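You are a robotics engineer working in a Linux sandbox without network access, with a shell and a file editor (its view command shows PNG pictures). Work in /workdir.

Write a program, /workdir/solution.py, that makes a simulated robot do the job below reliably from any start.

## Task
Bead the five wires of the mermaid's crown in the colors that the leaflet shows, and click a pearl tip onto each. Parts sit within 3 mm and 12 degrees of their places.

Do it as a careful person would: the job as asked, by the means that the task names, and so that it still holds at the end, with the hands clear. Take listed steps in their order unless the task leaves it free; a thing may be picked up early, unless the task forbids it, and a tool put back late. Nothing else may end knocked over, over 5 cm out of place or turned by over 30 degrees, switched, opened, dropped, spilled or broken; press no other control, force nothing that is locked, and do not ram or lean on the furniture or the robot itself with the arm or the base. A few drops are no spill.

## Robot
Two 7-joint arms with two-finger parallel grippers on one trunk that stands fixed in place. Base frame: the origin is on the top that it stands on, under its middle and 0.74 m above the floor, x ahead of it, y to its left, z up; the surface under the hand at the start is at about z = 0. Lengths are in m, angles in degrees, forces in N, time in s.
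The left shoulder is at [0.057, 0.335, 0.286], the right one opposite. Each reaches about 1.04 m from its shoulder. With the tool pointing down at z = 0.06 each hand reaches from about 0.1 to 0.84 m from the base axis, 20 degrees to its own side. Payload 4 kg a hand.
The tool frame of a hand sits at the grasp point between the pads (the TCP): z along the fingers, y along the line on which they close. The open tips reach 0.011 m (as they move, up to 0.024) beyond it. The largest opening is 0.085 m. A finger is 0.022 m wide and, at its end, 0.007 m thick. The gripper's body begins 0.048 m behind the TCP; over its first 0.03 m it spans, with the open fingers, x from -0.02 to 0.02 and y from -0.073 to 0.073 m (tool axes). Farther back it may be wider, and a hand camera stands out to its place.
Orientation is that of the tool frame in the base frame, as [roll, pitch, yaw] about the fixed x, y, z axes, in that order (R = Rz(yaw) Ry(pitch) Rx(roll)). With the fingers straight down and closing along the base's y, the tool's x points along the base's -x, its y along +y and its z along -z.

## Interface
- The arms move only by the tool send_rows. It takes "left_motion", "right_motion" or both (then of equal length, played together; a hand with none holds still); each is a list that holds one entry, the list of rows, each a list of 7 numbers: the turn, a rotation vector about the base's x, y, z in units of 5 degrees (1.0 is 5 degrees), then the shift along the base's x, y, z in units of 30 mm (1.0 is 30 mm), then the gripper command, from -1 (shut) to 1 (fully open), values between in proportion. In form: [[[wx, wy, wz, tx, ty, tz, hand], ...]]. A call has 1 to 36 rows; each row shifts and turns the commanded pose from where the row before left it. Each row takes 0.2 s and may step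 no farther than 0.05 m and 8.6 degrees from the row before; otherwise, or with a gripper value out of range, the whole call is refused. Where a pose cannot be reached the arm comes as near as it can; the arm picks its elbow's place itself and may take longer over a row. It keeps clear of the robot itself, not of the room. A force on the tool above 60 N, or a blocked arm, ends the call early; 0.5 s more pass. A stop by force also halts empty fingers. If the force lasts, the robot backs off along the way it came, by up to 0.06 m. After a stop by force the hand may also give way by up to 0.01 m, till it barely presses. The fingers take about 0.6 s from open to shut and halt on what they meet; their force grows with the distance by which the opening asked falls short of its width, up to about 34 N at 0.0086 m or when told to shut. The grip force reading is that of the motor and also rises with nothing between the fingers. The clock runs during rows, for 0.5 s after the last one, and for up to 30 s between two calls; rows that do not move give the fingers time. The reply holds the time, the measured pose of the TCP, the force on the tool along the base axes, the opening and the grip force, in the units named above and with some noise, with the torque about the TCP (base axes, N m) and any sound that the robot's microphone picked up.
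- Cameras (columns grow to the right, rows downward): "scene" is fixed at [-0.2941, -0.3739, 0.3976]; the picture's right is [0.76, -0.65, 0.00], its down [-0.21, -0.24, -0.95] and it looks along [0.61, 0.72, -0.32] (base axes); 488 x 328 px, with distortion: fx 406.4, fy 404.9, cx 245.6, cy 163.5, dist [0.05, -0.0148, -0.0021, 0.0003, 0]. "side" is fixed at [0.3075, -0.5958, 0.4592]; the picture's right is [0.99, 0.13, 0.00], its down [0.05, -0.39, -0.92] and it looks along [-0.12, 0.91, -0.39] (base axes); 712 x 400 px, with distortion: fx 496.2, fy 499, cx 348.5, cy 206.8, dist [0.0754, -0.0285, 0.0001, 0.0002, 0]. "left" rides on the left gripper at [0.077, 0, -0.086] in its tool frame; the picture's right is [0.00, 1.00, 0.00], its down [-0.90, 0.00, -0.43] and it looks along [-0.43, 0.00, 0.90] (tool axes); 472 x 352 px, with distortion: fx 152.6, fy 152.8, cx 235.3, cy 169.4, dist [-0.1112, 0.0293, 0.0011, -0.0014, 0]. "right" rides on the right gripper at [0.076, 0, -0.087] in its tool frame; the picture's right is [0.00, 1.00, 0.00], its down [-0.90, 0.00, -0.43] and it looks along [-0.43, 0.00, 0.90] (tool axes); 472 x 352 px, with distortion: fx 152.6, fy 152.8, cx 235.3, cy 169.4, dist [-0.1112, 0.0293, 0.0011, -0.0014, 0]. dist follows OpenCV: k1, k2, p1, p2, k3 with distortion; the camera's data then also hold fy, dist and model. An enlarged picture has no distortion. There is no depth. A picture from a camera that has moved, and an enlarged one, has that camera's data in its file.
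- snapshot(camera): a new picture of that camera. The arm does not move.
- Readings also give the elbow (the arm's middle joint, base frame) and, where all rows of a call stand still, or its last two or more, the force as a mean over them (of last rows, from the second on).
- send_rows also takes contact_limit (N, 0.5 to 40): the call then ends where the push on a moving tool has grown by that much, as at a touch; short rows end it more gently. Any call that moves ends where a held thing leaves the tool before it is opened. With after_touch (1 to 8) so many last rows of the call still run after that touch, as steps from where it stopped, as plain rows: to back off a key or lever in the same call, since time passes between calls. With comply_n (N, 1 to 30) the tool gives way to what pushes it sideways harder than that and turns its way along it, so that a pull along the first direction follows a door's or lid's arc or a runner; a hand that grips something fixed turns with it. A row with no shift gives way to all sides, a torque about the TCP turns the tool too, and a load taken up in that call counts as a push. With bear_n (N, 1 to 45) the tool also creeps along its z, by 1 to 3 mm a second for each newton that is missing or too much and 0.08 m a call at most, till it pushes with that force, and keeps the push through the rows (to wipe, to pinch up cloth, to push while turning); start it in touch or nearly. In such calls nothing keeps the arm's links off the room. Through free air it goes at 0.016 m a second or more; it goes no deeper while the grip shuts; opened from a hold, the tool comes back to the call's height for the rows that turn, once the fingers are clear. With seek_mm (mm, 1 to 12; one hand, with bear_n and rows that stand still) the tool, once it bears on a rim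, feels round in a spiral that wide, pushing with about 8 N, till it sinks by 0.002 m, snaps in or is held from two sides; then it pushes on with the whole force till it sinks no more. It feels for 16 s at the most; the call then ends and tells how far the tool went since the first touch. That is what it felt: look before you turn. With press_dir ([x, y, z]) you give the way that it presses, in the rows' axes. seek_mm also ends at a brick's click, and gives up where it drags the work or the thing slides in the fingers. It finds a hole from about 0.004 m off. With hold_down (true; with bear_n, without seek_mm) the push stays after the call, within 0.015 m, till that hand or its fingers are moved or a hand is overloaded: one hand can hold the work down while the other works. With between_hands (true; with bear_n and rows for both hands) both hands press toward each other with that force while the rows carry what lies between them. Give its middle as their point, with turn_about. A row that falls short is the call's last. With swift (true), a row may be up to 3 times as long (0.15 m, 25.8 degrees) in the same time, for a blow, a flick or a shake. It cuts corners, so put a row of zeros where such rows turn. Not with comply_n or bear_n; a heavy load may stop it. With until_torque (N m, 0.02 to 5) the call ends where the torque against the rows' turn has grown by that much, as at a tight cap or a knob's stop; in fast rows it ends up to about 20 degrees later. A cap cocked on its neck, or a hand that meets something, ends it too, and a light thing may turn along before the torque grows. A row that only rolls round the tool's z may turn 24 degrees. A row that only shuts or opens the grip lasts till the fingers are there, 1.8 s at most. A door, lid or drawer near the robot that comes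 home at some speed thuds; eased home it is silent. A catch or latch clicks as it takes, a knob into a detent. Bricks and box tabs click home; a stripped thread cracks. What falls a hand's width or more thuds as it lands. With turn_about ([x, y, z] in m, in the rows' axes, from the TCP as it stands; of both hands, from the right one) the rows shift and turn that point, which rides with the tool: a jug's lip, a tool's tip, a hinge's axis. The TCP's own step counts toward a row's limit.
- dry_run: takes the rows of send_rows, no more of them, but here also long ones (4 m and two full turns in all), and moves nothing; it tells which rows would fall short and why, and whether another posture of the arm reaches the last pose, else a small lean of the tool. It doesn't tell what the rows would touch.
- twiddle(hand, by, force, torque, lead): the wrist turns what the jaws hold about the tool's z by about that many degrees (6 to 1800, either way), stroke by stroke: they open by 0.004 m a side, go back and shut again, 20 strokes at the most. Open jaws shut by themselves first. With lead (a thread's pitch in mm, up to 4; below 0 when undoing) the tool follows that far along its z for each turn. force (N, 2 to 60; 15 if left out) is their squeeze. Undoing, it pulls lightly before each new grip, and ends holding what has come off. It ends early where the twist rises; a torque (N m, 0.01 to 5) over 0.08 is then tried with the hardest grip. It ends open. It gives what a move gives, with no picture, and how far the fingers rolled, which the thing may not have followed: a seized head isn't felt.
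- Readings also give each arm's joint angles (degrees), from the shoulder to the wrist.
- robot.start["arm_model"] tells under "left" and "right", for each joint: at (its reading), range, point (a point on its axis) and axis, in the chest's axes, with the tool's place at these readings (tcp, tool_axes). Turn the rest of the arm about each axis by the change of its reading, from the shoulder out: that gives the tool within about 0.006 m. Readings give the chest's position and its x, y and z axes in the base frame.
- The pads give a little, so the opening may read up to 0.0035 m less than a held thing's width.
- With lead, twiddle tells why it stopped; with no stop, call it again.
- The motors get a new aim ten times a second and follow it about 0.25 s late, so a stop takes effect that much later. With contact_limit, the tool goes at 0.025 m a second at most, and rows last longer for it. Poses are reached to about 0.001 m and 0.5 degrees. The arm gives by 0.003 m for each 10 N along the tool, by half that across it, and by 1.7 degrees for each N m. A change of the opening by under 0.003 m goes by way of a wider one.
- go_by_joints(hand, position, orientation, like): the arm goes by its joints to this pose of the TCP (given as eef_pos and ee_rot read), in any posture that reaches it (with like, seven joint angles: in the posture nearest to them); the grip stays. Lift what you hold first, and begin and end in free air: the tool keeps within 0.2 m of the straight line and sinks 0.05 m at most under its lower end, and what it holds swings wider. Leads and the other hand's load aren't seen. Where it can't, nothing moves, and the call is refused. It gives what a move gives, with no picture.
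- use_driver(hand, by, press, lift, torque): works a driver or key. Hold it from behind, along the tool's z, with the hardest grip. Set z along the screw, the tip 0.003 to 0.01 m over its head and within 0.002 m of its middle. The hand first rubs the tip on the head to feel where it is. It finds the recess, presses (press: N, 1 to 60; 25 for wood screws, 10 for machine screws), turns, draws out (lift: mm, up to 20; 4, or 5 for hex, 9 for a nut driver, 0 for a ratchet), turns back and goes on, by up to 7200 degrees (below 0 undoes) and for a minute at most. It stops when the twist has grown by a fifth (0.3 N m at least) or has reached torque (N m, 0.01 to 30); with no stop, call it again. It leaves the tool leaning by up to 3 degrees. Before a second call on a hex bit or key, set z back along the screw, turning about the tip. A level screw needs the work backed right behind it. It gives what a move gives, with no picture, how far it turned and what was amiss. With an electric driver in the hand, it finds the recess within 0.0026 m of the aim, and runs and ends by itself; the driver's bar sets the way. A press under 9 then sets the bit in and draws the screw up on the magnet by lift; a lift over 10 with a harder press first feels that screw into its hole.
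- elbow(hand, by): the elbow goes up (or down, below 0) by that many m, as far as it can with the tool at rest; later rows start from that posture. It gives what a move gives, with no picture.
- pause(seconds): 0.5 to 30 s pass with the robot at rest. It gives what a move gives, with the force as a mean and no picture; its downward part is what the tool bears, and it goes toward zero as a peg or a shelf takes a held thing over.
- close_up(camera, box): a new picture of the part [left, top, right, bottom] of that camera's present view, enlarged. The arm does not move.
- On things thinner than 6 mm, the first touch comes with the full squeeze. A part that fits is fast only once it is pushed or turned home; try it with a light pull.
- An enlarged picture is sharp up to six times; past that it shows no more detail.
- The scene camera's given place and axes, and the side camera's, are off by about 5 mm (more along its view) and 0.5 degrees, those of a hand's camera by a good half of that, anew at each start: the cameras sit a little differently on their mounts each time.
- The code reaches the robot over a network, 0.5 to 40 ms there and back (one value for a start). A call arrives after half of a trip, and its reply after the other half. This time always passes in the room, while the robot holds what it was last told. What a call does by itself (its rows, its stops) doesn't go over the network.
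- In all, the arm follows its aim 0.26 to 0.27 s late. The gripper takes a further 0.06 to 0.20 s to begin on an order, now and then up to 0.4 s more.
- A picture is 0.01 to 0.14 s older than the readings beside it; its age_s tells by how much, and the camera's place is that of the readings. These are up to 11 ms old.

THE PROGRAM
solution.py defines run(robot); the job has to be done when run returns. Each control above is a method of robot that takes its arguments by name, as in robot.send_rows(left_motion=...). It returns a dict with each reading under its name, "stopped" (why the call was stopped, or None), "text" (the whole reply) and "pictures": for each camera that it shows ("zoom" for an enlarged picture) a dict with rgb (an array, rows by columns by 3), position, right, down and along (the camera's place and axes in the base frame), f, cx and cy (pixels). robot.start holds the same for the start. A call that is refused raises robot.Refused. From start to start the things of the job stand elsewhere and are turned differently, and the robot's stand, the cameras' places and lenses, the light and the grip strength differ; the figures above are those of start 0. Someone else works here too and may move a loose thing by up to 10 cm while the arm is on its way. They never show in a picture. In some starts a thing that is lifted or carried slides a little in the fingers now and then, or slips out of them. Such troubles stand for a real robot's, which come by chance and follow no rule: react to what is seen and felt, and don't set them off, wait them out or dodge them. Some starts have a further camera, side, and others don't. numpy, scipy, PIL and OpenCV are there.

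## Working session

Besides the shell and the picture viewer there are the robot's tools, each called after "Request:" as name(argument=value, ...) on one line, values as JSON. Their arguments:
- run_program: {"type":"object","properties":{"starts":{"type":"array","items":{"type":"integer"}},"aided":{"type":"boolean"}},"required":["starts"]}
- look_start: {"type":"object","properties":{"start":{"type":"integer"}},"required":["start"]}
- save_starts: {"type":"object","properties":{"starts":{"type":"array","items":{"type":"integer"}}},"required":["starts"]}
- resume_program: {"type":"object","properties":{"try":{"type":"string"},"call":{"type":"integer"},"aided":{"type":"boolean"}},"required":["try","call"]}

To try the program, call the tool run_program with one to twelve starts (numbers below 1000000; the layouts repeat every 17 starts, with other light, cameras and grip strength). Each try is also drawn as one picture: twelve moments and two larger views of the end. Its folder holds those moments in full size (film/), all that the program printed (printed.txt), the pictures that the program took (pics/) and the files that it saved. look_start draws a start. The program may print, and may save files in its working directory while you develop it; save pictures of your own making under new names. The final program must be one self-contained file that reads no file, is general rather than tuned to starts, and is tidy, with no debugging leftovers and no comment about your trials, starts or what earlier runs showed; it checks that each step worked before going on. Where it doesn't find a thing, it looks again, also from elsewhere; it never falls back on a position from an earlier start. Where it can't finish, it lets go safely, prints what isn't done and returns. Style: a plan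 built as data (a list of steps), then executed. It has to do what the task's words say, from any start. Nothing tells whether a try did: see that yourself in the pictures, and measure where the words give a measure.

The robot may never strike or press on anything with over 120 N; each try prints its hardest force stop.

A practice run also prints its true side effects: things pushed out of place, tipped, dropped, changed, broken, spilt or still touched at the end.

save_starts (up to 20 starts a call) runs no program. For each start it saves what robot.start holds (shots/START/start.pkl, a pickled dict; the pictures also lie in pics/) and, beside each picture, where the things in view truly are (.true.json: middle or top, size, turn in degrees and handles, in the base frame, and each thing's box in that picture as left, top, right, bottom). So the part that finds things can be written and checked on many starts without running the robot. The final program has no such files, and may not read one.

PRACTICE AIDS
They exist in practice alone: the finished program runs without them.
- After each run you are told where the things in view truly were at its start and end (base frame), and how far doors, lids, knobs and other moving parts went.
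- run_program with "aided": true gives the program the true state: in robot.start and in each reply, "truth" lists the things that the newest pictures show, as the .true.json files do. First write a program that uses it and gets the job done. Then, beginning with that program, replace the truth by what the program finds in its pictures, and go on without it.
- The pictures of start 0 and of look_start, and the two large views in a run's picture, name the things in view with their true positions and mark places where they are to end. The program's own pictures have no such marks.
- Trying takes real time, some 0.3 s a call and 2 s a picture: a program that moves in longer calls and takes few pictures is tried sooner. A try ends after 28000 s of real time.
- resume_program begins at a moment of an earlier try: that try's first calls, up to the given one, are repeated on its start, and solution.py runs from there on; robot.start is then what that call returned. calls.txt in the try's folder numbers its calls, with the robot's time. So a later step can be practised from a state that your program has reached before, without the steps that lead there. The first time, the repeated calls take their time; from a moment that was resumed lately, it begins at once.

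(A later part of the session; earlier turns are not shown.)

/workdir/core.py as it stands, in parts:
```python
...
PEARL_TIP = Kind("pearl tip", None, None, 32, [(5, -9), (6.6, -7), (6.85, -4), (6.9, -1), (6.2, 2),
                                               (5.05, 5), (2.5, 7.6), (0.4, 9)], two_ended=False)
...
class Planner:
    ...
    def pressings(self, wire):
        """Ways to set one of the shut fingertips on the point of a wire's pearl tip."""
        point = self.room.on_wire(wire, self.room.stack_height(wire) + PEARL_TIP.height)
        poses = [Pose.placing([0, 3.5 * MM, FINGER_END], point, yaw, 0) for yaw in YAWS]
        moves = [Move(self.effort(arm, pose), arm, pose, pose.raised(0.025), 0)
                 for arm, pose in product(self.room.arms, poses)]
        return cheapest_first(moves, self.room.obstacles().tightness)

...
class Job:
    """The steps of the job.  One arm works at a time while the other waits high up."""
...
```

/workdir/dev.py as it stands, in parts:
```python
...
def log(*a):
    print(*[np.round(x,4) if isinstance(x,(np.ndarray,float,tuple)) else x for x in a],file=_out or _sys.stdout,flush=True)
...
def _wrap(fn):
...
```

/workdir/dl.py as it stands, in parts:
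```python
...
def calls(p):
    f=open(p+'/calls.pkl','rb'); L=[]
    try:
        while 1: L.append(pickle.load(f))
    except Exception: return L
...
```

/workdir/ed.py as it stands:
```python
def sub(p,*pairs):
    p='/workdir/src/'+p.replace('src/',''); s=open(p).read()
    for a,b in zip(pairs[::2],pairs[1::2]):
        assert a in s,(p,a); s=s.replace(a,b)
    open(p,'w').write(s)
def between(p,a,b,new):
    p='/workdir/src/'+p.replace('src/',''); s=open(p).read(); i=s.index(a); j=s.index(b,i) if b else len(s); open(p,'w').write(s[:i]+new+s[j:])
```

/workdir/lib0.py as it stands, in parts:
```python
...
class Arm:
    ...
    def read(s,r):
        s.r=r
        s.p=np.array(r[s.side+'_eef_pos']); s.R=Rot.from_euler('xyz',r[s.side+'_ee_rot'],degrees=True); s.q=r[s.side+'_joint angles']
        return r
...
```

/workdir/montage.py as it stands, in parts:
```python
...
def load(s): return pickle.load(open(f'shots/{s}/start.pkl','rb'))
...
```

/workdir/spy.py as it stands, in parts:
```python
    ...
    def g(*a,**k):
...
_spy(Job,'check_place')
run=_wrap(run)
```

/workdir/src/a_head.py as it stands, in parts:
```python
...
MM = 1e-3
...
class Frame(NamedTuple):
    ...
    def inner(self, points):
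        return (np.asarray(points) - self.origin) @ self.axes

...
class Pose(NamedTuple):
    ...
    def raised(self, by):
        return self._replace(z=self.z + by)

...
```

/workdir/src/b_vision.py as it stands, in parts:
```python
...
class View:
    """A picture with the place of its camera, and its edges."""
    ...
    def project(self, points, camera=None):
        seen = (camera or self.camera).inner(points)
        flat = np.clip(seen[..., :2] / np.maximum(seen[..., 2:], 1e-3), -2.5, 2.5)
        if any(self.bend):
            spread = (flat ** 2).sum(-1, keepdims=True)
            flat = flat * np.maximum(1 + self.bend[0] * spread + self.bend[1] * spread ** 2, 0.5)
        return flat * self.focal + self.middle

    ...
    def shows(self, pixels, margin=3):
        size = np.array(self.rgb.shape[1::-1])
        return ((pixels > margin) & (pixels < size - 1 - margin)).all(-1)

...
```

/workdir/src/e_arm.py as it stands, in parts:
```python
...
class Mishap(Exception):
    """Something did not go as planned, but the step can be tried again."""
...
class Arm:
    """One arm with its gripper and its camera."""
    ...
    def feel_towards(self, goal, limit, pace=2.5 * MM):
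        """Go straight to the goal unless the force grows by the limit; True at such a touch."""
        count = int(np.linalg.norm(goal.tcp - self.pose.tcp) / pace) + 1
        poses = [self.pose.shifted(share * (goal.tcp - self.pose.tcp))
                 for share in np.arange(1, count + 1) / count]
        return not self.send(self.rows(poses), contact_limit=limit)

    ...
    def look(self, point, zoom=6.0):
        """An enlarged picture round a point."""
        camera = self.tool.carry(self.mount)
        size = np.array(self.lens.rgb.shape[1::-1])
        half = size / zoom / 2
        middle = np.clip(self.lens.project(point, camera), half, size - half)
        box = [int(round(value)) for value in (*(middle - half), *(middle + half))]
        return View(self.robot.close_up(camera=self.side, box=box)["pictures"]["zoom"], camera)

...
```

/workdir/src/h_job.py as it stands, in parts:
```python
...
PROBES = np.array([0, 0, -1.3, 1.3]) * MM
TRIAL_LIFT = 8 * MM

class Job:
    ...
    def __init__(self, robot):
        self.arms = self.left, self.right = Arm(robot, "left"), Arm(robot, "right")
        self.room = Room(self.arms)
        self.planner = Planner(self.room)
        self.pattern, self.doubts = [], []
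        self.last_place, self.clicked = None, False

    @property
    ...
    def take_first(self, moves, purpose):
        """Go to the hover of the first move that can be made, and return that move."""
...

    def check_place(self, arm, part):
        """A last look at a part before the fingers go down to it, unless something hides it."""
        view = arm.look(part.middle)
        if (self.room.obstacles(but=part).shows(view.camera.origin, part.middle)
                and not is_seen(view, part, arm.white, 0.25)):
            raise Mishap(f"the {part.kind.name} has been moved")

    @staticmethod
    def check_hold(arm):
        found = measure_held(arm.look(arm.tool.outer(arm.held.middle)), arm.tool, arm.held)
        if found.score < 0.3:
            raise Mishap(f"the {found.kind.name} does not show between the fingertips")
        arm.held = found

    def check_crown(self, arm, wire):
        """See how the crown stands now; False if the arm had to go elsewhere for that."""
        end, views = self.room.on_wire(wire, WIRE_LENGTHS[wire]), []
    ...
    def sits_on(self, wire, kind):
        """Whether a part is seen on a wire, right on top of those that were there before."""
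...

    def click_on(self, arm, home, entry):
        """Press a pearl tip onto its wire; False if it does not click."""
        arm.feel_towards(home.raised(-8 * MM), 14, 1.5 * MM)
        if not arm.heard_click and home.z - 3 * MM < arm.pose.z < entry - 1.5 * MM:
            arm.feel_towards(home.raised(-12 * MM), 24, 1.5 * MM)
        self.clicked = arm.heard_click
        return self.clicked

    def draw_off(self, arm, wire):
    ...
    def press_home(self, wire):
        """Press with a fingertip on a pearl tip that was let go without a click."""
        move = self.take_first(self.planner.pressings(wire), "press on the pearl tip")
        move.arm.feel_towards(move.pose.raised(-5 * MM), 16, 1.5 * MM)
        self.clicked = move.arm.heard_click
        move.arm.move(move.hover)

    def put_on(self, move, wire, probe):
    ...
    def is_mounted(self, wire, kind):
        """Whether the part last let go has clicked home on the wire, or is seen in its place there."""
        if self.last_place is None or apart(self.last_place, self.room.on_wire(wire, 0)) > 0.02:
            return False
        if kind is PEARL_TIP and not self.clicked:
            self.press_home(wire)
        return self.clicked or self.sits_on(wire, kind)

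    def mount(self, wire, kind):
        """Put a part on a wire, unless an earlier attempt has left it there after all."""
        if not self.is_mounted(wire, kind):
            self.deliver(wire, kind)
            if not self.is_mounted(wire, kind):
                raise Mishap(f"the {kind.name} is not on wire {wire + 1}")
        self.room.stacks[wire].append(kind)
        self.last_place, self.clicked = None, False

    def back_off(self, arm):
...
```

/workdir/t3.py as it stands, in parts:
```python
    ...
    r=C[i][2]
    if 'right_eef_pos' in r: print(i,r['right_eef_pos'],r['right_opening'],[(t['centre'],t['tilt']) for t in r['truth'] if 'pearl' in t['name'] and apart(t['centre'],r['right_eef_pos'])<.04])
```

View /tmp/m.png

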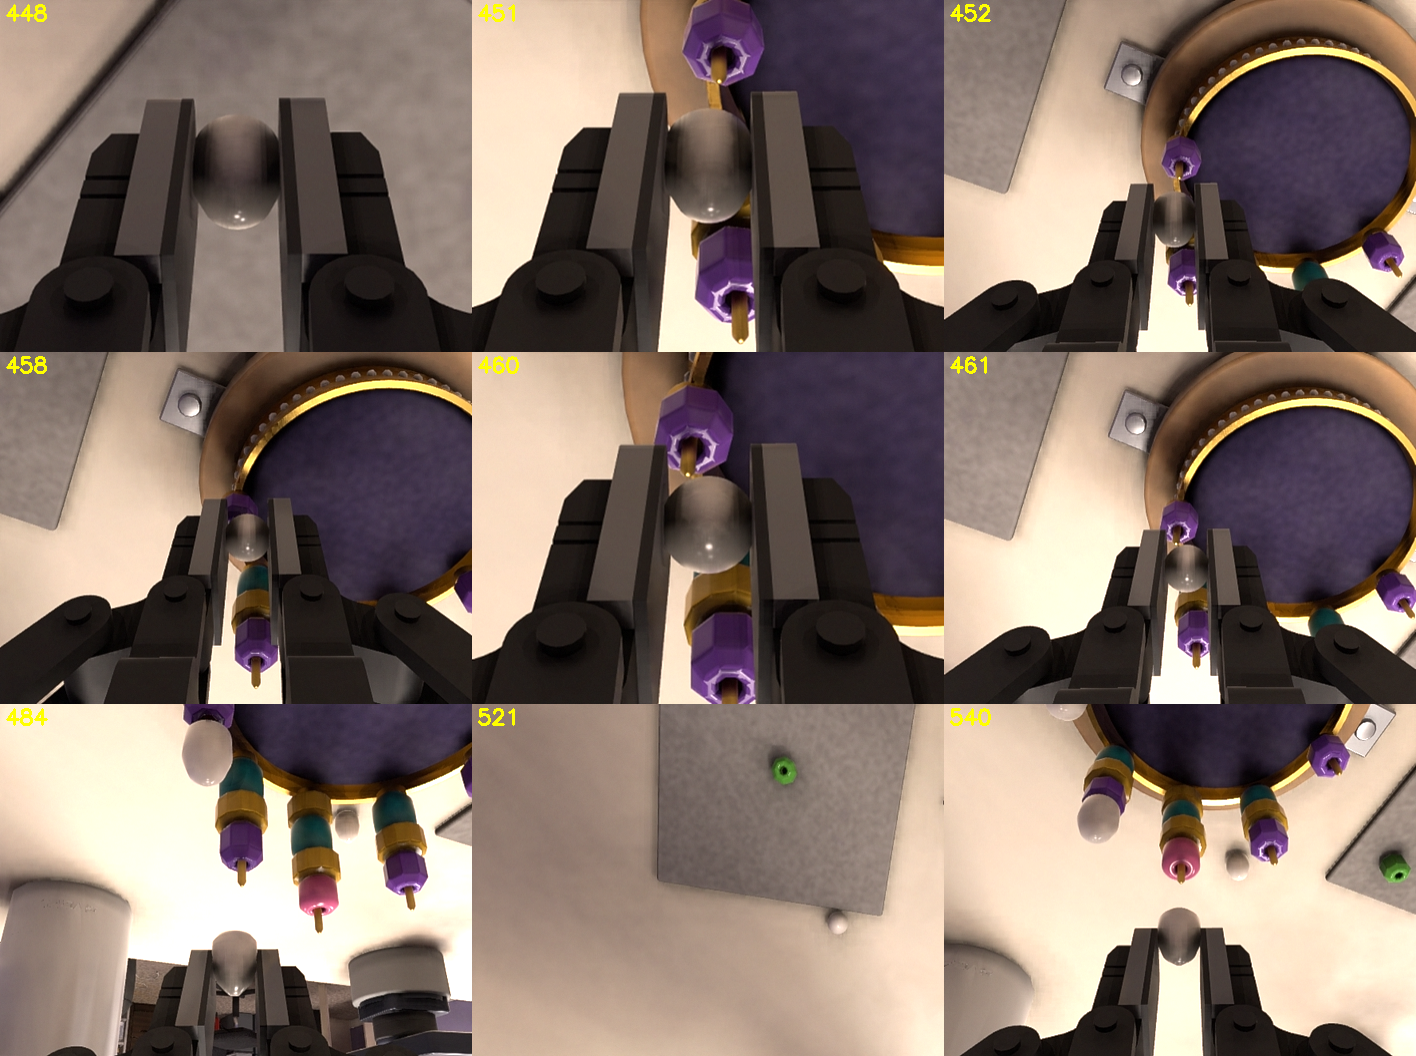

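```bash
cd /workdir && python - <<'E'
import cv2,numpy as np,json
d='runs/024_start206/pics/'
im=cv2.imread(d+'484_zoom.png')[0:140,140:300]
a=cv2.resize(np.clip(im*1.5,0,255).astype(np.uint8),None,fx=4,fy=4,interpolation=cv2.INTER_CUBIC)
im=cv2.imread(d+'564_zoom.png')
b=cv2.resize(np.clip(im*1.5,0,255).astype(np.uint8),(753,560),interpolation=cv2.INTER_CUBIC)
cv2.imwrite('/tmp/m.png',np.hstack([a,b]))
E
grep -h "lim 14\|lim 24\|lim 16\|press_home" runs/023_*/out.txt runs/020_*/out.txt | sed 's/.*feel_towards//' | awk '{print}' | sort | awk 'NR%3==0' | head -50; grep -h "heard" runs/023_*/out.txt | sed 's/^\[[0-9]*\]//' | sort | uniq -c | sort -rn | head
```

```text
 lim 14 touch False off [-0.2  0.4  7.9] F[-1.7, -4.2, 12.6] SNAP
 lim 14 touch False off [-0.7 -0.1  7.6] F[-2.4, 2.8, 13.0] SNAP
 lim 14 touch False off [0.2 1.1 7.9] F[-0.2, -1.3, 12.0] SNAP
 lim 14 touch False off [0.3 0.9 7.5] F[-1.0, -1.9, 11.5] SNAP
 lim 14 touch False off [0.5 1.5 8.5] F[-1.7, -2.7, 11.8] SNAP
 lim 14 touch True off [ 0.  -0.1  8. ] F[-0.8, -1.5, 0.9] SNAP
 lim 14 touch True off [ 0.1 -0.4  7.4] F[-0.4, -0.1, 0.8] SNAP
 lim 14 touch True off [ 0.1 -0.8  7.4] F[-0.4, -0.3, 1.8] SNAP
 lim 14 touch True off [ 0.3  0.5 15.1] F[0.2, 0.8, 0.6] 
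 lim 14 touch True off [ 0.4 -0.1  7.5] F[-1.0, 0.4, -1.2] SNAP
 lim 14 touch True off [ 0.4 -0.4  7.6] F[-0.1, -0.2, 0.6] SNAP
 lim 14 touch True off [ 0.5 -0.8  7.5] F[-0.2, 1.0, 0.5] SNAP
 lim 14 touch True off [ 0.8 -0.1  7.6] F[-0.4, 0.1, 1.4] SNAP
 lim 14 touch True off [ 1.  -0.7  7.8] F[0.5, 0.0, 0.8] SNAP
 lim 14 touch True off [ 1.5 -1.  15.3] F[-0.2, 0.2, 0.5] 
 lim 14 touch True off [-0.  -0.2  8.2] F[-0.8, -0.1, 2.3] SNAP
 lim 14 touch True off [-0.1  0.1  8.7] F[-0.8, 1.5, 2.0] SNAP
 lim 14 touch True off [-0.1  0.4  8.1] F[-0.4, -1.1, 0.1] SNAP
 lim 14 touch True off [-0.1 -0.1  7.7] F[1.0, -0.3, 0.4] SNAP
 lim 14 touch True off [-0.1 -0.5  7.7] F[-0.8, -0.3, 1.2] SNAP
 lim 14 touch True off [-0.2  0.1  7.2] F[-1.5, -0.4, 1.1] SNAP
 lim 14 touch True off [-0.2  0.6  8.7] F[-0.1, -0.3, 0.2] SNAP
 lim 14 touch True off [-0.2 -0.3  6.4] F[-0.9, 0.0, 0.6] SNAP
 lim 14 touch True off [-0.2 -0.3  7.9] F[0.1, -0.2, 0.9] SNAP
 lim 14 touch True off [-0.3  0.3  7.5] F[-1.2, -0.3, 0.6] SNAP
 lim 14 touch True off [-0.4  0.2  6.9] F[-0.6, -1.0, 1.0] SNAP
 lim 14 touch True off [-0.4 -0.2  7.6] F[-0.3, 1.0, 2.1] SNAP
 lim 14 touch True off [-0.5  0.4  7.6] F[-0.6, 0.5, 0.1] SNAP
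 lim 14 touch True off [-0.6  0.3  7.2] F[0.1, 2.5, 0.9] SNAP
 lim 14 touch True off [-0.7  0.4  6.1] F[-1.0, 1.2, 2.2] SNAP
 lim 14 touch True off [-0.7 -0.3  8. ] F[-0.1, -0.7, 0.9] SNAP
 lim 14 touch True off [-0.8 -0.5  7.2] F[-1.4, 0.0, 0.9] SNAP
 lim 14 touch True off [-1.5 -2.   7. ] F[-0.7, 0.1, 0.3] SNAP
 lim 14 touch True off [0.1 0.1 8.2] F[-0.7, -1.0, 1.5] SNAP
 lim 14 touch True off [0.1 0.9 7.9] F[-0.3, -0.6, 1.0] SNAP
 lim 14 touch True off [0.2 0.4 7.2] F[-2.7, -1.2, 1.8] SNAP
 lim 14 touch True off [0.3 0.1 7.5] F[-0.1, -0.5, 1.3] SNAP
 lim 14 touch True off [0.4 0.9 7.1] F[0.2, 0.4, 0.5] SNAP
 lim 14 touch True off [0.6 0.  6.8] F[-0.3, 0.6, 1.1] SNAP
 lim 14 touch True off [0.9 0.1 8.1] F[-0.1, 0.9, 1.0] SNAP
 lim 14 touch True off [1.8 0.4 7.5] F[0.4, 0.2, -0.1] SNAP
     60  heard: snap
```

View /tmp/m.png

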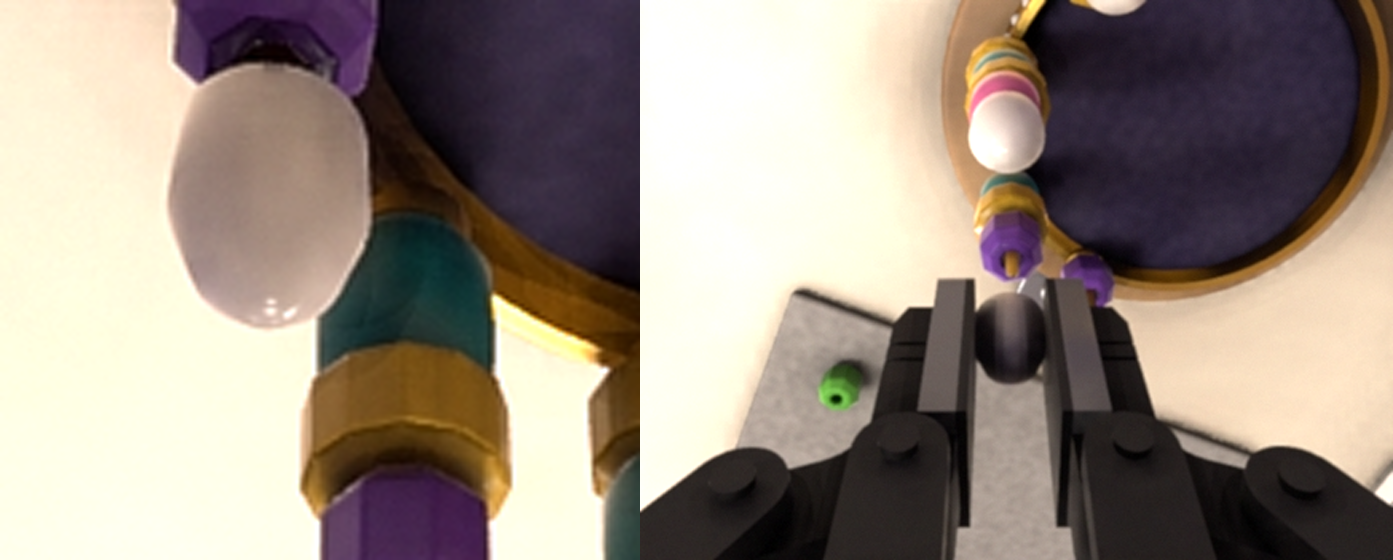

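```bash
cd /workdir && python - <<'E'
from ed import sub
f='src/h_job.py'
sub(f,'TRIAL_LIFT = 8 * MM','TRIAL_LIFT, SEAT_TOLERANCE = 8 * MM, 2.2 * MM')
sub(f,'''        self.pattern, self.doubts = [], []
        self.last_place, self.clicked = None, False
''','''        self.pattern, self.doubts = [], []
        self.last_place = None
''')
sub(f,'''    def click_on(self, arm, home, entry):''','''    @staticmethod
    def click_on(arm, home, entry):''')
sub(f,'''        self.clicked = arm.heard_click
        return self.clicked
''','''        return arm.heard_click
''')
sub(f,'''        """Press with a fingertip on a pearl tip that was let go without a click."""
        move = self.take_first(self.planner.pressings(wire), "press on the pearl tip")
        move.arm.feel_towards(move.pose.raised(-5 * MM), 16, 1.5 * MM)
        self.clicked = move.arm.heard_click
        move.arm.move(move.hover)
''','''        """Press with a fingertip on a wire's pearl tip and feel its height; False if none is there."""
        move = self.take_first(self.planner.pressings(wire), "press on the pearl tip")
        for force in (14, 24):
            move.arm.feel_towards(move.pose.raised(-0.8 * MM * force), force, 2 * MM)
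            excess = move.arm.pose.z - move.pose.z
            if excess < SEAT_TOLERANCE:
                break
        move.arm.move(move.hover)
        if excess >= SEAT_TOLERANCE:
            raise Mishap(f"the pearl tip stands {excess / MM:.0f} mm too high")
        return excess > -2 * SEAT_TOLERANCE
''')
sub(f,'''        """Whether the part last let go has clicked home on the wire, or is seen in its place there."""''',
'''        """Whether the part last let go is on the wire: a bead seen there, a tip felt to be home."""''')
sub(f,'''        if kind is PEARL_TIP and not self.clicked:
            self.press_home(wire)
        return self.clicked or self.sits_on(wire, kind)
''','''        if kind is not PEARL_TIP:
            return self.sits_on(wire, kind)
        return self.press_home(wire) or (self.sits_on(wire, kind) and self.press_home(wire))
''')
sub(f,'''        self.room.stacks[wire].append(kind)
        self.last_place, self.clicked = None, False
''','''        self.room.stacks[wire].append(kind)
        self.last_place = None
''')
E
grep -n clicked src/*.py; cat mkdev.sh; cat t_log.py | head -60
```

```text
#!/bin/sh
cd /workdir && cat src/*.py > core.py && cat core.py dev.py spy.py > solution.py && python -c "import solution"
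import sys,re,glob,numpy as np
run=sys.argv[1]
hov=[];on=[];snap=0;
for f in sorted(glob.glob(f'runs/{run}_start*/out.txt')):
    L=open(f).read().split('\n'); s=f.split('/')[1]
    ev=[]
    for i,l in enumerate(L):
        m=re.match(r'\s+seen .* s([\d.]+) off \[(.*?)\]',l)
        if m:
            (on if 'sits_on' in L[i+1] or 'wire' in L[i-1] and 0 else hov).append((float(m[1]),s,i+1))
        if 'draw_off' in l or 'press_home' in l or 'UNCLEAR' in l and 'z48' not in l or 'REFUSED' in l or 'sits_on False' in l or 'lim 24' in l: ev.append(re.sub(r'\s+',' ',l)[:60])
    print(s,L[-2][:75],'| snaps',sum('heard: snap' in l for l in L),'thuds',sum('thud' in l for l in L),'asides',sum('wire=False' in l and ('put down' in l or 'free spot' in l) for l in L),'noroute',sum('NO ROUTE' in l for l in L),'crown',re.findall(r'measure_crown.* s([\d.]+)','\n'.join(L)),ev)
print('hover',len(hov),sorted(hov)[:12]); print('onwire',len(on),sorted(on)[:5])
```

```bash
cd /workdir && cp spy.py spy_plain.py && python - <<'E'
s=open('/workdir/spy.py').read()
s=s.replace("run=_wrap(run)",'''_ph=Job.press_home
def _press(s,w):
    r=_ph(s,w); log('   PRESS wire',w,r); return r
Job.press_home=_press
_ft=Arm.feel_towards
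def _feel(a,g,l,pace=2.5*MM):
    r=_ft(a,g,l,pace)
    if a.width==0 and not a.held: log('   FELT',a.side[0],l,'excess %.1f'%((a.pose.z-g.z)*1e3-0.8*l),'touch',r,'SNAP' if a.heard_click else '')
    return r
Arm.feel_towards=_feel
_co=Job.click_on; _cnt=[0]
def _click(arm,home,entry):
    _cnt[0]+=1
    if INJECT and _cnt[0] in (1,3):
        arm.feel_towards(home.raised(3.5*MM),2,1*MM); log('   SOFT at %.1f'%((arm.pose.z-home.z)*1e3),arm.heard_click); return True
    return _co(arm,home,entry)
Job.click_on=staticmethod(_click)
INJECT=True
run=_wrap(run)''')
open('/workdir/spy.py','w').write(s)
E
./mkdev.sh && python lint.py
```

```text
unused run 1947
```

Request:
run_program(starts=[206,200,207,208], aided=true)

```text
start 206: the program ran to its end; ended at 772 s after 506 calls; force stops 0; side effects: none; picture: runs/026_start206/film.png
truly, at the start (base frame, m): purple bead middle [0.125, -0.11, 0.007], turned 52.0 degrees; teal bead middle [0.509, 0.505, 0.008], turned -95.0 degrees; yellow bead middle [0.461, -0.103, 0.005], turned 30.0 degrees; purple bead middle [0.345, -0.052, 0.012], turned 95.0 degrees; yellow bead middle [0.173, 0.397, 0.005], turned -42.0 degrees; teal bead middle [0.152, 0.177, 0.008], turned -73.0 degrees; yellow bead middle [0.088, 0.035, 0.005], turned 72.0 degrees; pink bead middle [0.371, -0.021, 0.011], turned -29.0 degrees; teal bead middle [0.14, 0.027, 0.008], turned 122.0 degrees; yellow bead middle [0.17, 0.122, 0.005], turned -117.0 degrees; purple bead middle [0.204, 0.424, 0.007], turned 117.0 degrees; purple bead middle [0.267, 0.576, 0.007], turned -148.0 degrees; pearl tip middle [0.17, 0.491, 0.009], turned -68.0 degrees; pearl tip middle [0.145, 0.364, 0.009], turned 32.0 degrees; pearl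 tip middle [0.445, 0.449, 0.014], turned -71.0 degrees; pearl tip middle [0.145, -0.055, 0.009], turned -90.0 degrees
truly, at the end (base frame, m): purple bead middle [0.325, 0.267, 0.047], turned 103.0 degrees; teal bead middle [0.278, 0.225, 0.058], turned -81.0 degrees; yellow bead middle [0.278, 0.225, 0.071], turned 29.0 degrees; purple bead middle [0.307, 0.169, 0.047], turned 156.0 degrees; yellow bead middle [0.277, 0.226, 0.045], turned -59.0 degrees; teal bead middle [0.283, 0.193, 0.048], turned -75.0 degrees; yellow bead middle [0.294, 0.254, 0.061], turned 26.0 degrees; pink bead middle [0.278, 0.225, 0.082], turned -30.0 degrees; teal bead middle [0.295, 0.254, 0.048], turned 180.0 degrees; yellow bead middle [0.282, 0.193, 0.061], turned -120.0 degrees; purple bead middle [0.294, 0.255, 0.073], turned 102.0 degrees; purple bead middle [0.282, 0.193, 0.073], turned 121.0 degrees; pearl tip middle [0.277, 0.226, 0.096], turned -113.0 degrees; pearl tip middle [0.294, 0.254, 0.089], turned 31.0 degrees; pearl tip middle [0.325, 0.267, 0.063], turned -86.0 degrees; pearl tip middle [0.306, 0.17, 0.063], turned -60.0 degrees
The crown is finished.

start 200: the program ran to its end; ended at 825 s after 535 calls; force stops 0; side effects: none; picture: runs/026_start200/film.png
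truly, at the start (base frame, m): purple bead middle [0.167, -0.375, 0.007], turned 73.0 degrees; teal bead middle [0.315, 0.256, 0.008], turned 44.0 degrees; yellow bead middle [0.174, -0.296, 0.005], turned 150.0 degrees; purple bead middle [0.358, -0.296, 0.007], turned -89.0 degrees; yellow bead middle [0.514, 0.211, 0.005], turned -132.0 degrees; teal bead middle [0.204, 0.031, 0.008], turned -2.0 degrees; yellow bead middle [0.176, 0.061, 0.005], turned -81.0 degrees; pink bead middle [0.239, 0.057, 0.006], turned 100.0 degrees; teal bead middle [0.304, -0.273, 0.013], turned 169.0 degrees; yellow bead middle [0.316, -0.35, 0.005], turned -42.0 degrees; purple bead middle [0.176, -0.001, 0.007], turned -176.0 degrees; purple bead middle [0.194, 0.271, 0.007], turned -26.0 degrees; pearl tip middle [0.546, 0.197, 0.009], turned 127.0 degrees; pearl tip middle [0.141, -0.016, 0.009], turned -145.0 degrees; pearl tip middle [0.332, 0.082, 0.014], turned 95.0 degrees; pearl tip middle [0.462, -0.358, 0.009], turned 134.0 degrees
truly, at the end (base frame, m): purple bead middle [0.314, -0.018, 0.047], turned 6.0 degrees; teal bead middle [0.287, -0.1, 0.048], turned 4.0 degrees; yellow bead middle [0.287, -0.036, 0.061], turned 96.0 degrees; purple bead middle [0.286, -0.1, 0.073], turned -87.0 degrees; yellow bead middle [0.275, -0.068, 0.071], turned 143.0 degrees; teal bead middle [0.287, -0.037, 0.048], turned -9.0 degrees; yellow bead middle [0.275, -0.068, 0.045], turned -88.0 degrees; pink bead middle [0.275, -0.069, 0.082], turned 104.0 degrees; teal bead middle [0.275, -0.067, 0.058], turned 161.0 degrees; yellow bead middle [0.286, -0.1, 0.061], turned -35.0 degrees; purple bead middle [0.287, -0.037, 0.073], turned -141.0 degrees; purple bead middle [0.314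, -0.117, 0.047], turned -64.0 degrees; pearl tip middle [0.286, -0.099, 0.088], turned 66.0 degrees; pearl tip middle [0.275, -0.068, 0.096], turned -157.0 degrees; pearl tip middle [0.286, -0.037, 0.089], turned 113.0 degrees; pearl tip middle [0.314, -0.117, 0.063], turned 43.0 degrees
The crown is finished.

start 207: the program ran to its end; ended at 753 s after 496 calls; force stops 0; side effects: none; picture: runs/026_start207/film.png
truly, at the start (base frame, m): purple bead middle [0.123, 0.029, 0.007], turned -140.0 degrees; teal bead middle [0.237, 0.302, 0.008], turned -67.0 degrees; yellow bead middle [0.216, 0.221, 0.005], turned -156.0 degrees; purple bead middle [0.49, -0.12, 0.007], turned 135.0 degrees; yellow bead middle [0.296, 0.403, 0.007], turned -136.0 degrees; teal bead middle [0.187, 0.127, 0.008], turned 87.0 degrees; yellow bead middle [0.186, 0.048, 0.005], turned -95.0 degrees; pink bead middle [0.429, -0.13, 0.006], turned -37.0 degrees; teal bead middle [0.27, 0.358, 0.008], turned -23.0 degrees; yellow bead middle [0.306, 0.239, 0.005], turned -37.0 degrees; purple bead middle [0.436, 0.354, 0.012], turned 89.0 degrees; purple bead middle [0.481, 0.522, 0.007], turned -125.0 degrees; pearl tip middle [0.417, 0.444, 0.014], turned 128.0 degrees; pearl tip middle [0.326, 0.314, 0.014], turned 81.0 degrees; pearl tip middle [0.554, 0.432, 0.009], turned 36.0 degrees; pearl tip middle [0.143, -0.002, 0.009], turned -131.0 degrees
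truly, at the end (base frame, m): purple bead middle [0.361, 0.231, 0.047], turned -97.0 degrees; teal bead middle [0.331, 0.218, 0.048], turned -97.0 degrees; yellow bead middle [0.314, 0.19, 0.045], turned -155.0 degrees; purple bead middle [0.342, 0.134, 0.047], turned 166.0 degrees; yellow bead middle [0.314, 0.19, 0.071], turned 159.0 degrees; teal bead middle [0.317, 0.156, 0.048], turned 88.0 degrees; yellow bead middle [0.33, 0.218, 0.061], turned -95.0 degrees; pink bead middle [0.313, 0.19, 0.082], turned 0.0 degrees; teal bead middle [0.314, 0.189, 0.058], turned -21.0 degrees; yellow bead middle [0.317, 0.156, 0.061], turned -81.0 degrees; purple bead middle [0.33, 0.218, 0.073], turned 76.0 degrees; purple bead middle [0.317, 0.156, 0.073], turned 161.0 degrees; pearl tip middle [0.361, 0.23, 0.063], turned 98.0 degrees; pearl tip middle [0.33, 0.218, 0.089], turned 81.0 degrees; pearl tip middle [0.313, 0.189, 0.097], turned 38.0 degrees; pearl tip middle [0.342, 0.133, 0.063], turned -130.0 degrees
The crown is finished.

start 208: the program ran to its end; ended at 1210 s after 877 calls; force stops 1, the hardest at 75 N; side effects: none; picture: runs/026_start208/film.png
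truly, at the start (base frame, m): purple bead middle [0.2, -0.155, 0.007], turned -53.0 degrees; teal bead middle [0.458, 0.249, 0.008], turned -137.0 degrees; yellow bead middle [0.37, -0.38, 0.005], turned -69.0 degrees; yellow bead middle [0.136, 0.073, 0.005], turned -65.0 degrees; teal bead middle [0.253, 0.014, 0.008], turned 95.0 degrees; yellow bead middle [0.182, -0.071, 0.005], turned 40.0 degrees; pink bead middle [0.178, -0.006, 0.006], turned 28.0 degrees; teal bead middle [0.151, -0.109, 0.008], turned 154.0 degrees; yellow bead middle [0.097, -0.114, 0.005], turned 129.0 degrees; purple bead middle [0.45, 0.175, 0.012], turned 134.0 degrees; purple bead middle [0.242, 0.211, 0.007], turned -146.0 degrees; pearl tip middle [0.49, 0.223, 0.009], turned -94.0 degrees; pearl tip middle [0.211, 0.263, 0.009], turned 46.0 degrees; pearl tip middle [0.334, 0.229, 0.009], turned 28.0 degrees; pearl tip middle [0.137, -0.156, 0.009], turned 90.0 degrees; pearl tip middle [0.13, -0.03, 0.009], turned -115.0 degrees
truly, at the end (base frame, m): purple bead middle [0.283, -0.092, 0.073], turned -51.0 degrees; teal bead middle [0.277, -0.06, 0.058], turned 170.0 degrees; yellow bead middle [0.277, -0.06, 0.071], turned -55.0 degrees; purple bead middle [0.321, -0.016, 0.047], turned 30.0 degrees; yellow bead middle [0.284, -0.093, 0.061], turned -63.0 degrees; teal bead middle [0.284, -0.092, 0.048], turned 98.0 degrees; yellow bead middle [0.29, -0.03, 0.061], turned 43.0 degrees; pink bead middle [0.277, -0.06, 0.082], turned 26.0 degrees; teal bead middle [0.291, -0.03, 0.048], turned 157.0 degrees; yellow bead middle [0.277, -0.06, 0.045], turned 116.0 degrees; purple bead middle [0.291, -0.03, 0.073], turned 90.0 degrees; purple bead middle [0.309, -0.114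, 0.047], turned -158.0 degrees; pearl tip middle [0.276, -0.06, 0.096], turned -122.0 degrees; pearl tip middle [0.321, -0.016, 0.063], turned 33.0 degrees; pearl tip middle [0.291, -0.03, 0.088], turned 29.0 degrees; pearl tip middle [0.283, -0.093, 0.088], turned -129.0 degrees
Mishap in 'mount a teal bead on wire 3': the teal bead has slipped from the fingertips.
Mishap in 'mount a pearl tip on wire 2': the pearl tip has slipped from the fingertips.
Mishap in 'mount a pearl tip on wire 5': the pearl tip is not where it was.
Mishap in 'mount a pearl tip on wire 5': the right arm was stopped: stopped in row 4 (right hand): the force on the tool passed its limit at 75 N (the readings are from after the stop); the commanded pose is now the measured one.
Mishap in 'mount a pearl tip on wire 5': there is no clear way to look closely.
Mishap in 'mount a pearl tip on wire 5': the pearl tip is not where it was.
Mishap in 'mount a pearl tip on wire 5': there is no clear way to look closely.
Mishap in 'mount a pearl tip on wire 5': the pearl tip is not where it was.
Mishap in 'mount a pearl tip on wire 5': the pearl tip is not where it was.
Giving up 'mount a pearl tip on wire 5': no pearl tip is to be found.
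Not done: mount a pearl tip on wire 5.
```

```bash
cd /workdir && for s in 200 206 207 208; do echo -n "$s: "; grep -h "FELT\|SOFT" runs/026_start$s/out.txt | sed 's/ *FELT//; s/touch //; s/excess //' | tr '\n' ';'; echo; done; n=$(grep -n "pearl tip wire 1" runs/026_start208/out.txt | head -1 | cut -d: -f1); tail -n +$n runs/026_start208/out.txt | grep -v "track_crown\|set_width\|heard: snap\|FELT\|PRESS\|seen " | cut -c1-175 | sed 's/  */ /g; s/ q\[.*//' | head -34
```

```text
200:    SOFT at 8.6 False; l 14 -0.4 True SNAP; l 14 -1.5 True ;   SOFT at 6.0 False; l 14 -1.7 True SNAP; l 14 -1.7 True ; r 14 -1.6 True ;
206:    SOFT at 6.6 False; l 14 -0.5 True SNAP; l 14 -0.6 True ;   SOFT at 7.2 False; l 14 -0.6 True SNAP; r 14 -0.3 True ; r 14 -0.3 True ;
207:    SOFT at 4.6 False; l 14 -1.6 True SNAP; l 14 -1.9 True ;   SOFT at 6.7 False; l 14 -1.7 True SNAP; l 14 -1.7 True ; l 14 -1.4 True ;
208:    SOFT at 7.2 False; r 14 -0.7 True SNAP; l 14 -10.8 False ; l 14 -1.0 True ;   SOFT at 7.3 False; l 14 -1.0 True SNAP; l 14 -1.0 True ;
[446 661s] mount ======== pearl tip wire 1
[449 667s] swing_to r (0.419 -0.330 0.660 y0 p45) elbow 8
[451 668s] travel r (0.420 -0.330 0.660 y0 p45) elbow 5
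[453 673s] travel l (0.134 -0.138 0.088 y-75 p-0) elbow 49
[456 676s] travel l (0.156 -0.172 0.085 y-45 p-30) elbow 37
[457 676s] measure_part 2 views pearl tip at [ 137.4 -155.7 8.8] ax [0. 0. 1.] s0.69 tilt 0 moved [-0.2 -1. 0.8] truth pearl tip err [ 0.4 0.3 -0.2]
[459 679s] travel l (0.137 -0.156 0.056 y-75 p0) elbow 45
[459 679s] take_first the pearl tip: cost 0.33 (0.137 -0.156 0.026 y285 p0) w24 wire=False
[461 682s] feel_towards lim 4 touch False off [ 0.1 -0. -0.2] F[-0.5, 0.1, -0.5] 
[464 685s] measure_held pearl tip at [-0.3 -0. 16.1] ax [ 0. 0. -1.] s0.50 change [-0.1 -0. -0.4] truth pearl tip err [-0.3 0.4 0.1]
[466] STOP stopped in row 14 (left hand): the held thing left the tool; the commanded pose is now the measured one
[466 689s] !! travel Mishap('the pearl tip has slipped from the fingertips')
[466 689s] recover 
[467 691s] put_aside 
[469 693s] travel l (0.280 0.020 0.055 y-60 p0) elbow 34
[469 693s] take_first a free spot: cost 2.51 (0.280 0.020 0.025 y300 p0) w24 wire=False
[471 696s] feel_towards lim 3 touch False off [ 0. -0.2 -0.1] F[0.4, -0.2, 0.6] 
[472 699s] feel_towards lim 3 touch True off [0.2 0.1 0.8] F[0.0, 0.5, 0.9] 
[477 707s] travel l (0.260 0.020 0.350 y-0 p0) elbow 10
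[479 707s] survey ['gr', 'gr', 'pe', 'pe', 'pe']
[481 710s] travel l (0.273 -0.031 0.350 y-0 p-0) elbow 9
[483 710s] survey ['gr', 'gr', 'pe', 'pe', 'pe']
[483 710s] mount ======== pearl tip wire 1
[483 710s] press_home 
[485 714s] travel l (0.296 -0.028 0.147 y-45 p0) elbow 29
[485 714s] take_first press on the pearl tip: cost 0.17 (0.296 -0.028 0.122 y315 p0) w0 wire=False
[486 718s] feel_towards lim 14 touch False off [-0.1 -0.3 0.4] F[-1.4, 0.3, 3.3] 
[490 723s] travel l (0.294 -0.055 0.166 y-90 p-30) elbow 47
[493 726s] swing_to l (0.291 -0.034 0.170 y225 p-15) elbow 6
[495 728s] travel l (0.291 -0.033 0.170 y225 p-15) elbow 6
[497 728s] sits_on False
[499 731s] travel l (0.335 0.226 0.089 y255 p-15) elbow 23
[502 735s] travel l (0.321 0.239 0.088 y-30 p0) elbow 36
[503 735s] measure_part 2 views pearl tip at [334.7 229.5 8.8] ax [0. 0. 1.] s0.79 tilt 0 moved [-0.2 -0.6 0.8] truth pearl tip err [ 0.7 0.5 -0.2]
```

View /workdir/runs/026_start208/film.png

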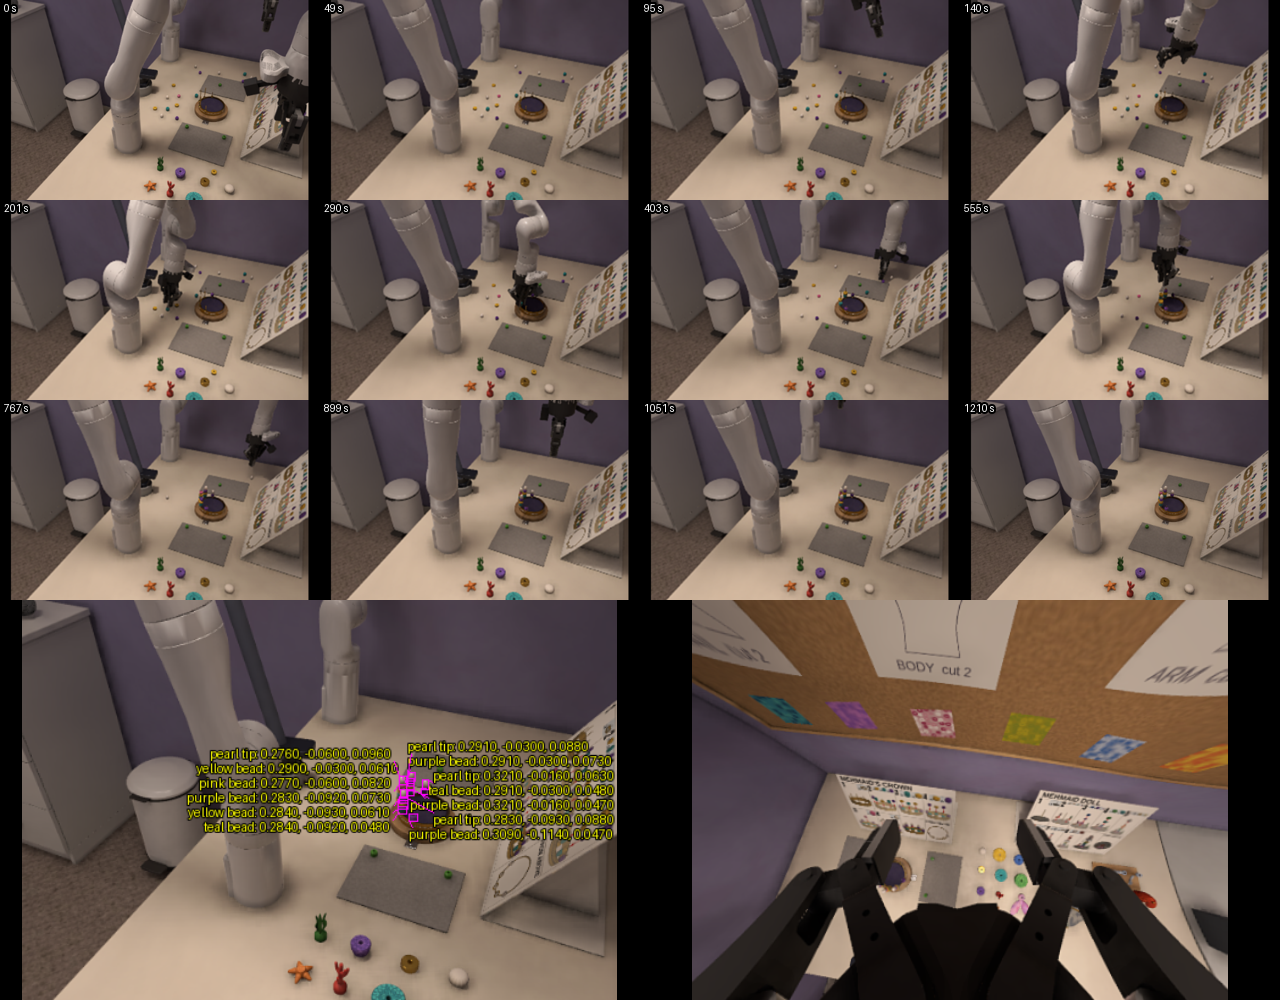

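```bash
cd /workdir && n=$(grep -n "pearl tip wire 4" runs/026_start208/out.txt | head -1 | cut -d: -f1); tail -n +$n runs/026_start208/out.txt | grep -v "track_crown\|set_width\|heard: snap\|FELT\|PRESS\|seen \|elbow\|=====\|recover" | cut -c1-165 | sed 's/  */ /g; s/ q\[.*//' | uniq -f3 | head -30; python - <<'E'
import pickle,numpy as np
f=open('/workdir/runs/026_start208/calls.pkl','rb'); C=[]
try:
    while 1:
        n,k,r=pickle.load(f); C.append((n,{x:y for x,y in r.items() if x!='pictures'},k))
except EOFError: pass
seen=set()
for i,(n,r,k) in enumerate(C):
    if i<460: continue
    for t in r.get('truth') or []:
        if t['name']=='pearl tip':
            key=tuple(np.round(np.array(t['centre'])/0.01))
            if key not in seen: seen.add(key); print(i,t['centre'],t['tilt'])
print(C[466][1]['left_eef_pos'],C[466][1]['left_opening'],[ (i,C[i][1].get('left_opening')) for i in range(463,476)])
E
```

```text
[581 850s] survey ['gr', 'gr']
[615 884s] survey ['gr']
[637 906s] survey ['gr', 'gr']
[641 909s] !! take_first Mishap('there is no clear way to look over the table')
[645 914s] survey ['gr', 'gr', 'gr', 'ye']
[649 917s] survey ['gr', 'gr', 'gr', 'pe', 'ye']
[655 929s] measure_part 2 views pearl tip at [ 238.1 -587.4 13.7] ax [-0.33 -0.85 -0.42] s0.36 tilt 115 moved [0.5 0.9 5.7] truth purple bead err [ -70.9 -473.4
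[658 934s] measure_part 3 views pearl tip at [ 236.4 -579.3 15.2] ax [-0.64 0.77 -0.04] s0.41 tilt 92 moved [-1.7 8. 1.5] truth purple bead err [ -72.6 -465
[658 934s] !! inspect Mishap('the pearl tip is not where it was')
[663 945s] survey ['gr', 'gr', 'gr', 'pe', 'pe', 'pe', 'ye']
[670] STOP stopped in row 4 (right hand): the force on the tool passed its limit at 75 N (the readings are from after the stop); the commanded pose is now the measur
[670 958s] !! travel Mishap('the right arm was stopped: stopped in row 4 (right hand): the force on the tool passed its limit at 75 N (the readings are from after th
[675 965s] survey ['gr', 'gr', 'gr', 'pe', 'pe', 'pu', 'ye', 'ye']
[675 965s] !! take_first Mishap('there is no clear way to look closely')
[679 973s] survey ['gr', 'gr', 'gr', 'pe', 'pe', 'ye']
[685 981s] measure_part 2 views pearl tip at [ 239.2 -587. 21.2] ax [0. 0. 1.] s0.40 tilt 0 moved [ 0.1 -6.8 13.2] truth purple bead err [ -69.8 -473. -25.8]
[688 988s] measure_part 3 views pearl tip at [ 236.3 -588.5 14.4] ax [-0.62 -0.78 -0. ] s0.35 tilt 90 moved [-2.9 -1.6 -6.8] truth purple bead err [ -72.7 -474
[688 988s] !! inspect Mishap('the pearl tip is not where it was')
[693 997s] survey ['gr', 'gr', 'gr', 'pe', 'pe', 'pe', 'ye']
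[693 997s] !! take_first Mishap('there is no clear way to look closely')
[697 1006s] survey ['gr', 'gr', 'gr', 'ye', 'ye']
[723 1035s] survey ['gr', 'gr', 'ye']
[737 1049s] survey ['gr', 'ye']
[760 1071s] survey ['gr', 'gr', 'ye']
[764 1074s] !! take_first Mishap('there is no clear way to look over the table')
[768 1079s] survey ['gr', 'gr', 'ye']
[772 1082s] survey ['gr', 'gr', 'pe', 'ye']
[781 1099s] measure_part 2 views pearl tip at [ 238.1 -584.7 11. ] ax [0.34 0.94 0.07] s0.37 tilt 86 moved [0.9 3.4 3. ] truth purple bead err [ -70.9 -470.7 -
[784 1104s] measure_part 3 views pearl tip at [ 238.1 -587.6 14.3] ax [-0.07 -0.83 0.56] s0.33 tilt 56 moved [-0. -2.8 3.3] truth purple bead err [ -70.9 -47
[784 1104s] !! inspect Mishap('the pearl tip is not where it was')
460 [0.49, 0.223, 0.009] 0
460 [0.323, -0.016, 0.063] 1
460 [0.334, 0.229, 0.009] 0
460 [0.137, -0.156, 0.009] 0
460 [0.13, -0.03, 0.009] 0
463 [0.138, -0.155, 0.039] 0
466 [0.05, 0.007, 0.007] 88
508 [0.335, 0.23, 0.009] 0
509 [0.334, 0.231, 0.038] 1
512 [0.293, -0.032, 0.114] 2
515 [0.293, -0.029, 0.102] 2
516 [0.293, -0.03, 0.089] 1
536 [0.49, 0.222, 0.039] 1
539 [0.277, -0.061, 0.124] 2
542 [0.277, -0.059, 0.111] 1
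543 [0.277, -0.059, 0.104] 1
564 [0.13, -0.03, 0.038] 0
567 [0.285, -0.092, 0.114] 0
580 [0.283, -0.093, 0.088] 0
[0.2931, -0.0311, 0.1349] 0.0 [(463, 0.013), (464, None), (465, None), (466, 0.0), (467, 0.0), (468, None), (469, 0.0), (470, 0.0), (471, 0.0), (472, 0.0), (473, 0.0), (474, 0.0239), (475, 0.0239)]
```

```bash
cd /workdir && sed -n '/^\[663/,/^\[675/p' runs/026_start208/out.txt | cut -c1-150; python - <<'E'
import pickle,numpy as np,cv2,core
f=open('/workdir/runs/026_start208/calls.pkl','rb'); C=[]
try:
    while 1:
        n,k,r=pickle.load(f)
        i=len(C)
        C.append((n,r if i>466 else None,k))
except EOFError: pass
r=C[670][1]; print({k:r[k] for k in r if k.startswith('right_')}); print(C[668][0],C[669][0],C[670][0],[C[i][1].get('right_eef_pos') for i in range(664,671)])
P=np.array([0.05,0.007,0.007]); out=[]
for i,(n,r,k) in enumerate(C):
    if r and n=='close_up':
        v=core.View(r['pictures']['zoom']); p=v.project(P)
        if v.shows(p,10) and v.camera.inner(P)[2]>0:
            im=np.clip(v.rgb[...,::-1]*1.5,0,255).astype(np.uint8).copy(); cv2.circle(im,tuple(p.astype(int)),22,(0,0,255),1); cv2.putText(im,str(i),(5,20),0,.7,(0,255,255),2); out.append(cv2.resize(im,(472,352))); print(i,np.round(v.camera.origin,2),end='; ')
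def g(i):
    im=np.clip(C[i][1]['pictures']['zoom']['rgb'][...,::-1]*1.5,0,255).astype(np.uint8).copy(); cv2.putText(im,str(i),(5,20),0,.7,(0,255,255),2); return cv2.resize(im,(472,352))
out=(out+[np.zeros((352,472,3),np.uint8)]*3)[:3]+[g(662),g(663),g(655)]
cv2.imwrite('/tmp/m.png',np.vstack([np.hstack(out[:3]),np.hstack(out[3:])]))
E
```

```text
[663 945s]    survey ['gr', 'gr', 'gr', 'pe', 'pe', 'pe', 'ye']
[663 945s] mount ======== pearl tip wire 4
[665 950s]    travel r (0.185 -0.719 0.089 y-30 p-0) elbow 47 q[-58, 31, 19, 111, -16, 39, 57]
[668 957s]    swing_to r (0.200 -0.734 0.150 y240 p-15) elbow 4 q[-77, 33, 2, 93, -12, 65, -34] want [-78, 33, 0, 93, -10, 64, -36]
[670] STOP stopped in row 4 (right hand): the force on the tool passed its limit at 75 N (the readings are from after the stop); the commanded pose is
[670 958s] !! travel Mishap('the right arm was stopped: stopped in row 4 (right hand): the force on the tool passed its limit at 75 N (the readings ar
[670 958s] recover 
[673 965s]    travel r (0.180 -0.730 0.349 y0 p0) elbow 33 q[-86, 15, -18, 81, 4, 83, 69]
[675 965s]    survey ['gr', 'gr', 'gr', 'pe', 'pe', 'pu', 'ye', 'ye']
{'right_eef_pos': [0.2007, -0.7361, 0.1281], 'right_ee_rot': [-177.2, 12.7, -120.3], 'right_wrist_force': [-1.5, 2.5, 4.8], 'right_ft_torque': [-0.14, -0.12, -0.07], 'right_opening': 0.0853, 'right_grasp_force': 0.1, 'right_joint angles': [-77.0, 33.2, 2.4, 98.2, -14.0, 57.2, -33.0], 'right_elbow': [0.1072, -0.556, 0.636]}
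go_by_joints dry_run send_rows [None, [0.1842, -0.7197, 0.0882], None, [0.1845, -0.7188, 0.1502], [0.1999, -0.7335, 0.15], None, [0.2007, -0.7361, 0.1281]]
588 [0.25 0.12 0.44]; 605 [ 0.25 -0.25  0.44]; 710 [0.25 0.12 0.43]; 727 [ 0.26 -0.26  0.44]; 814 [0.25 0.12 0.44]; 831 [ 0.25 -0.26  0.43]; 
```

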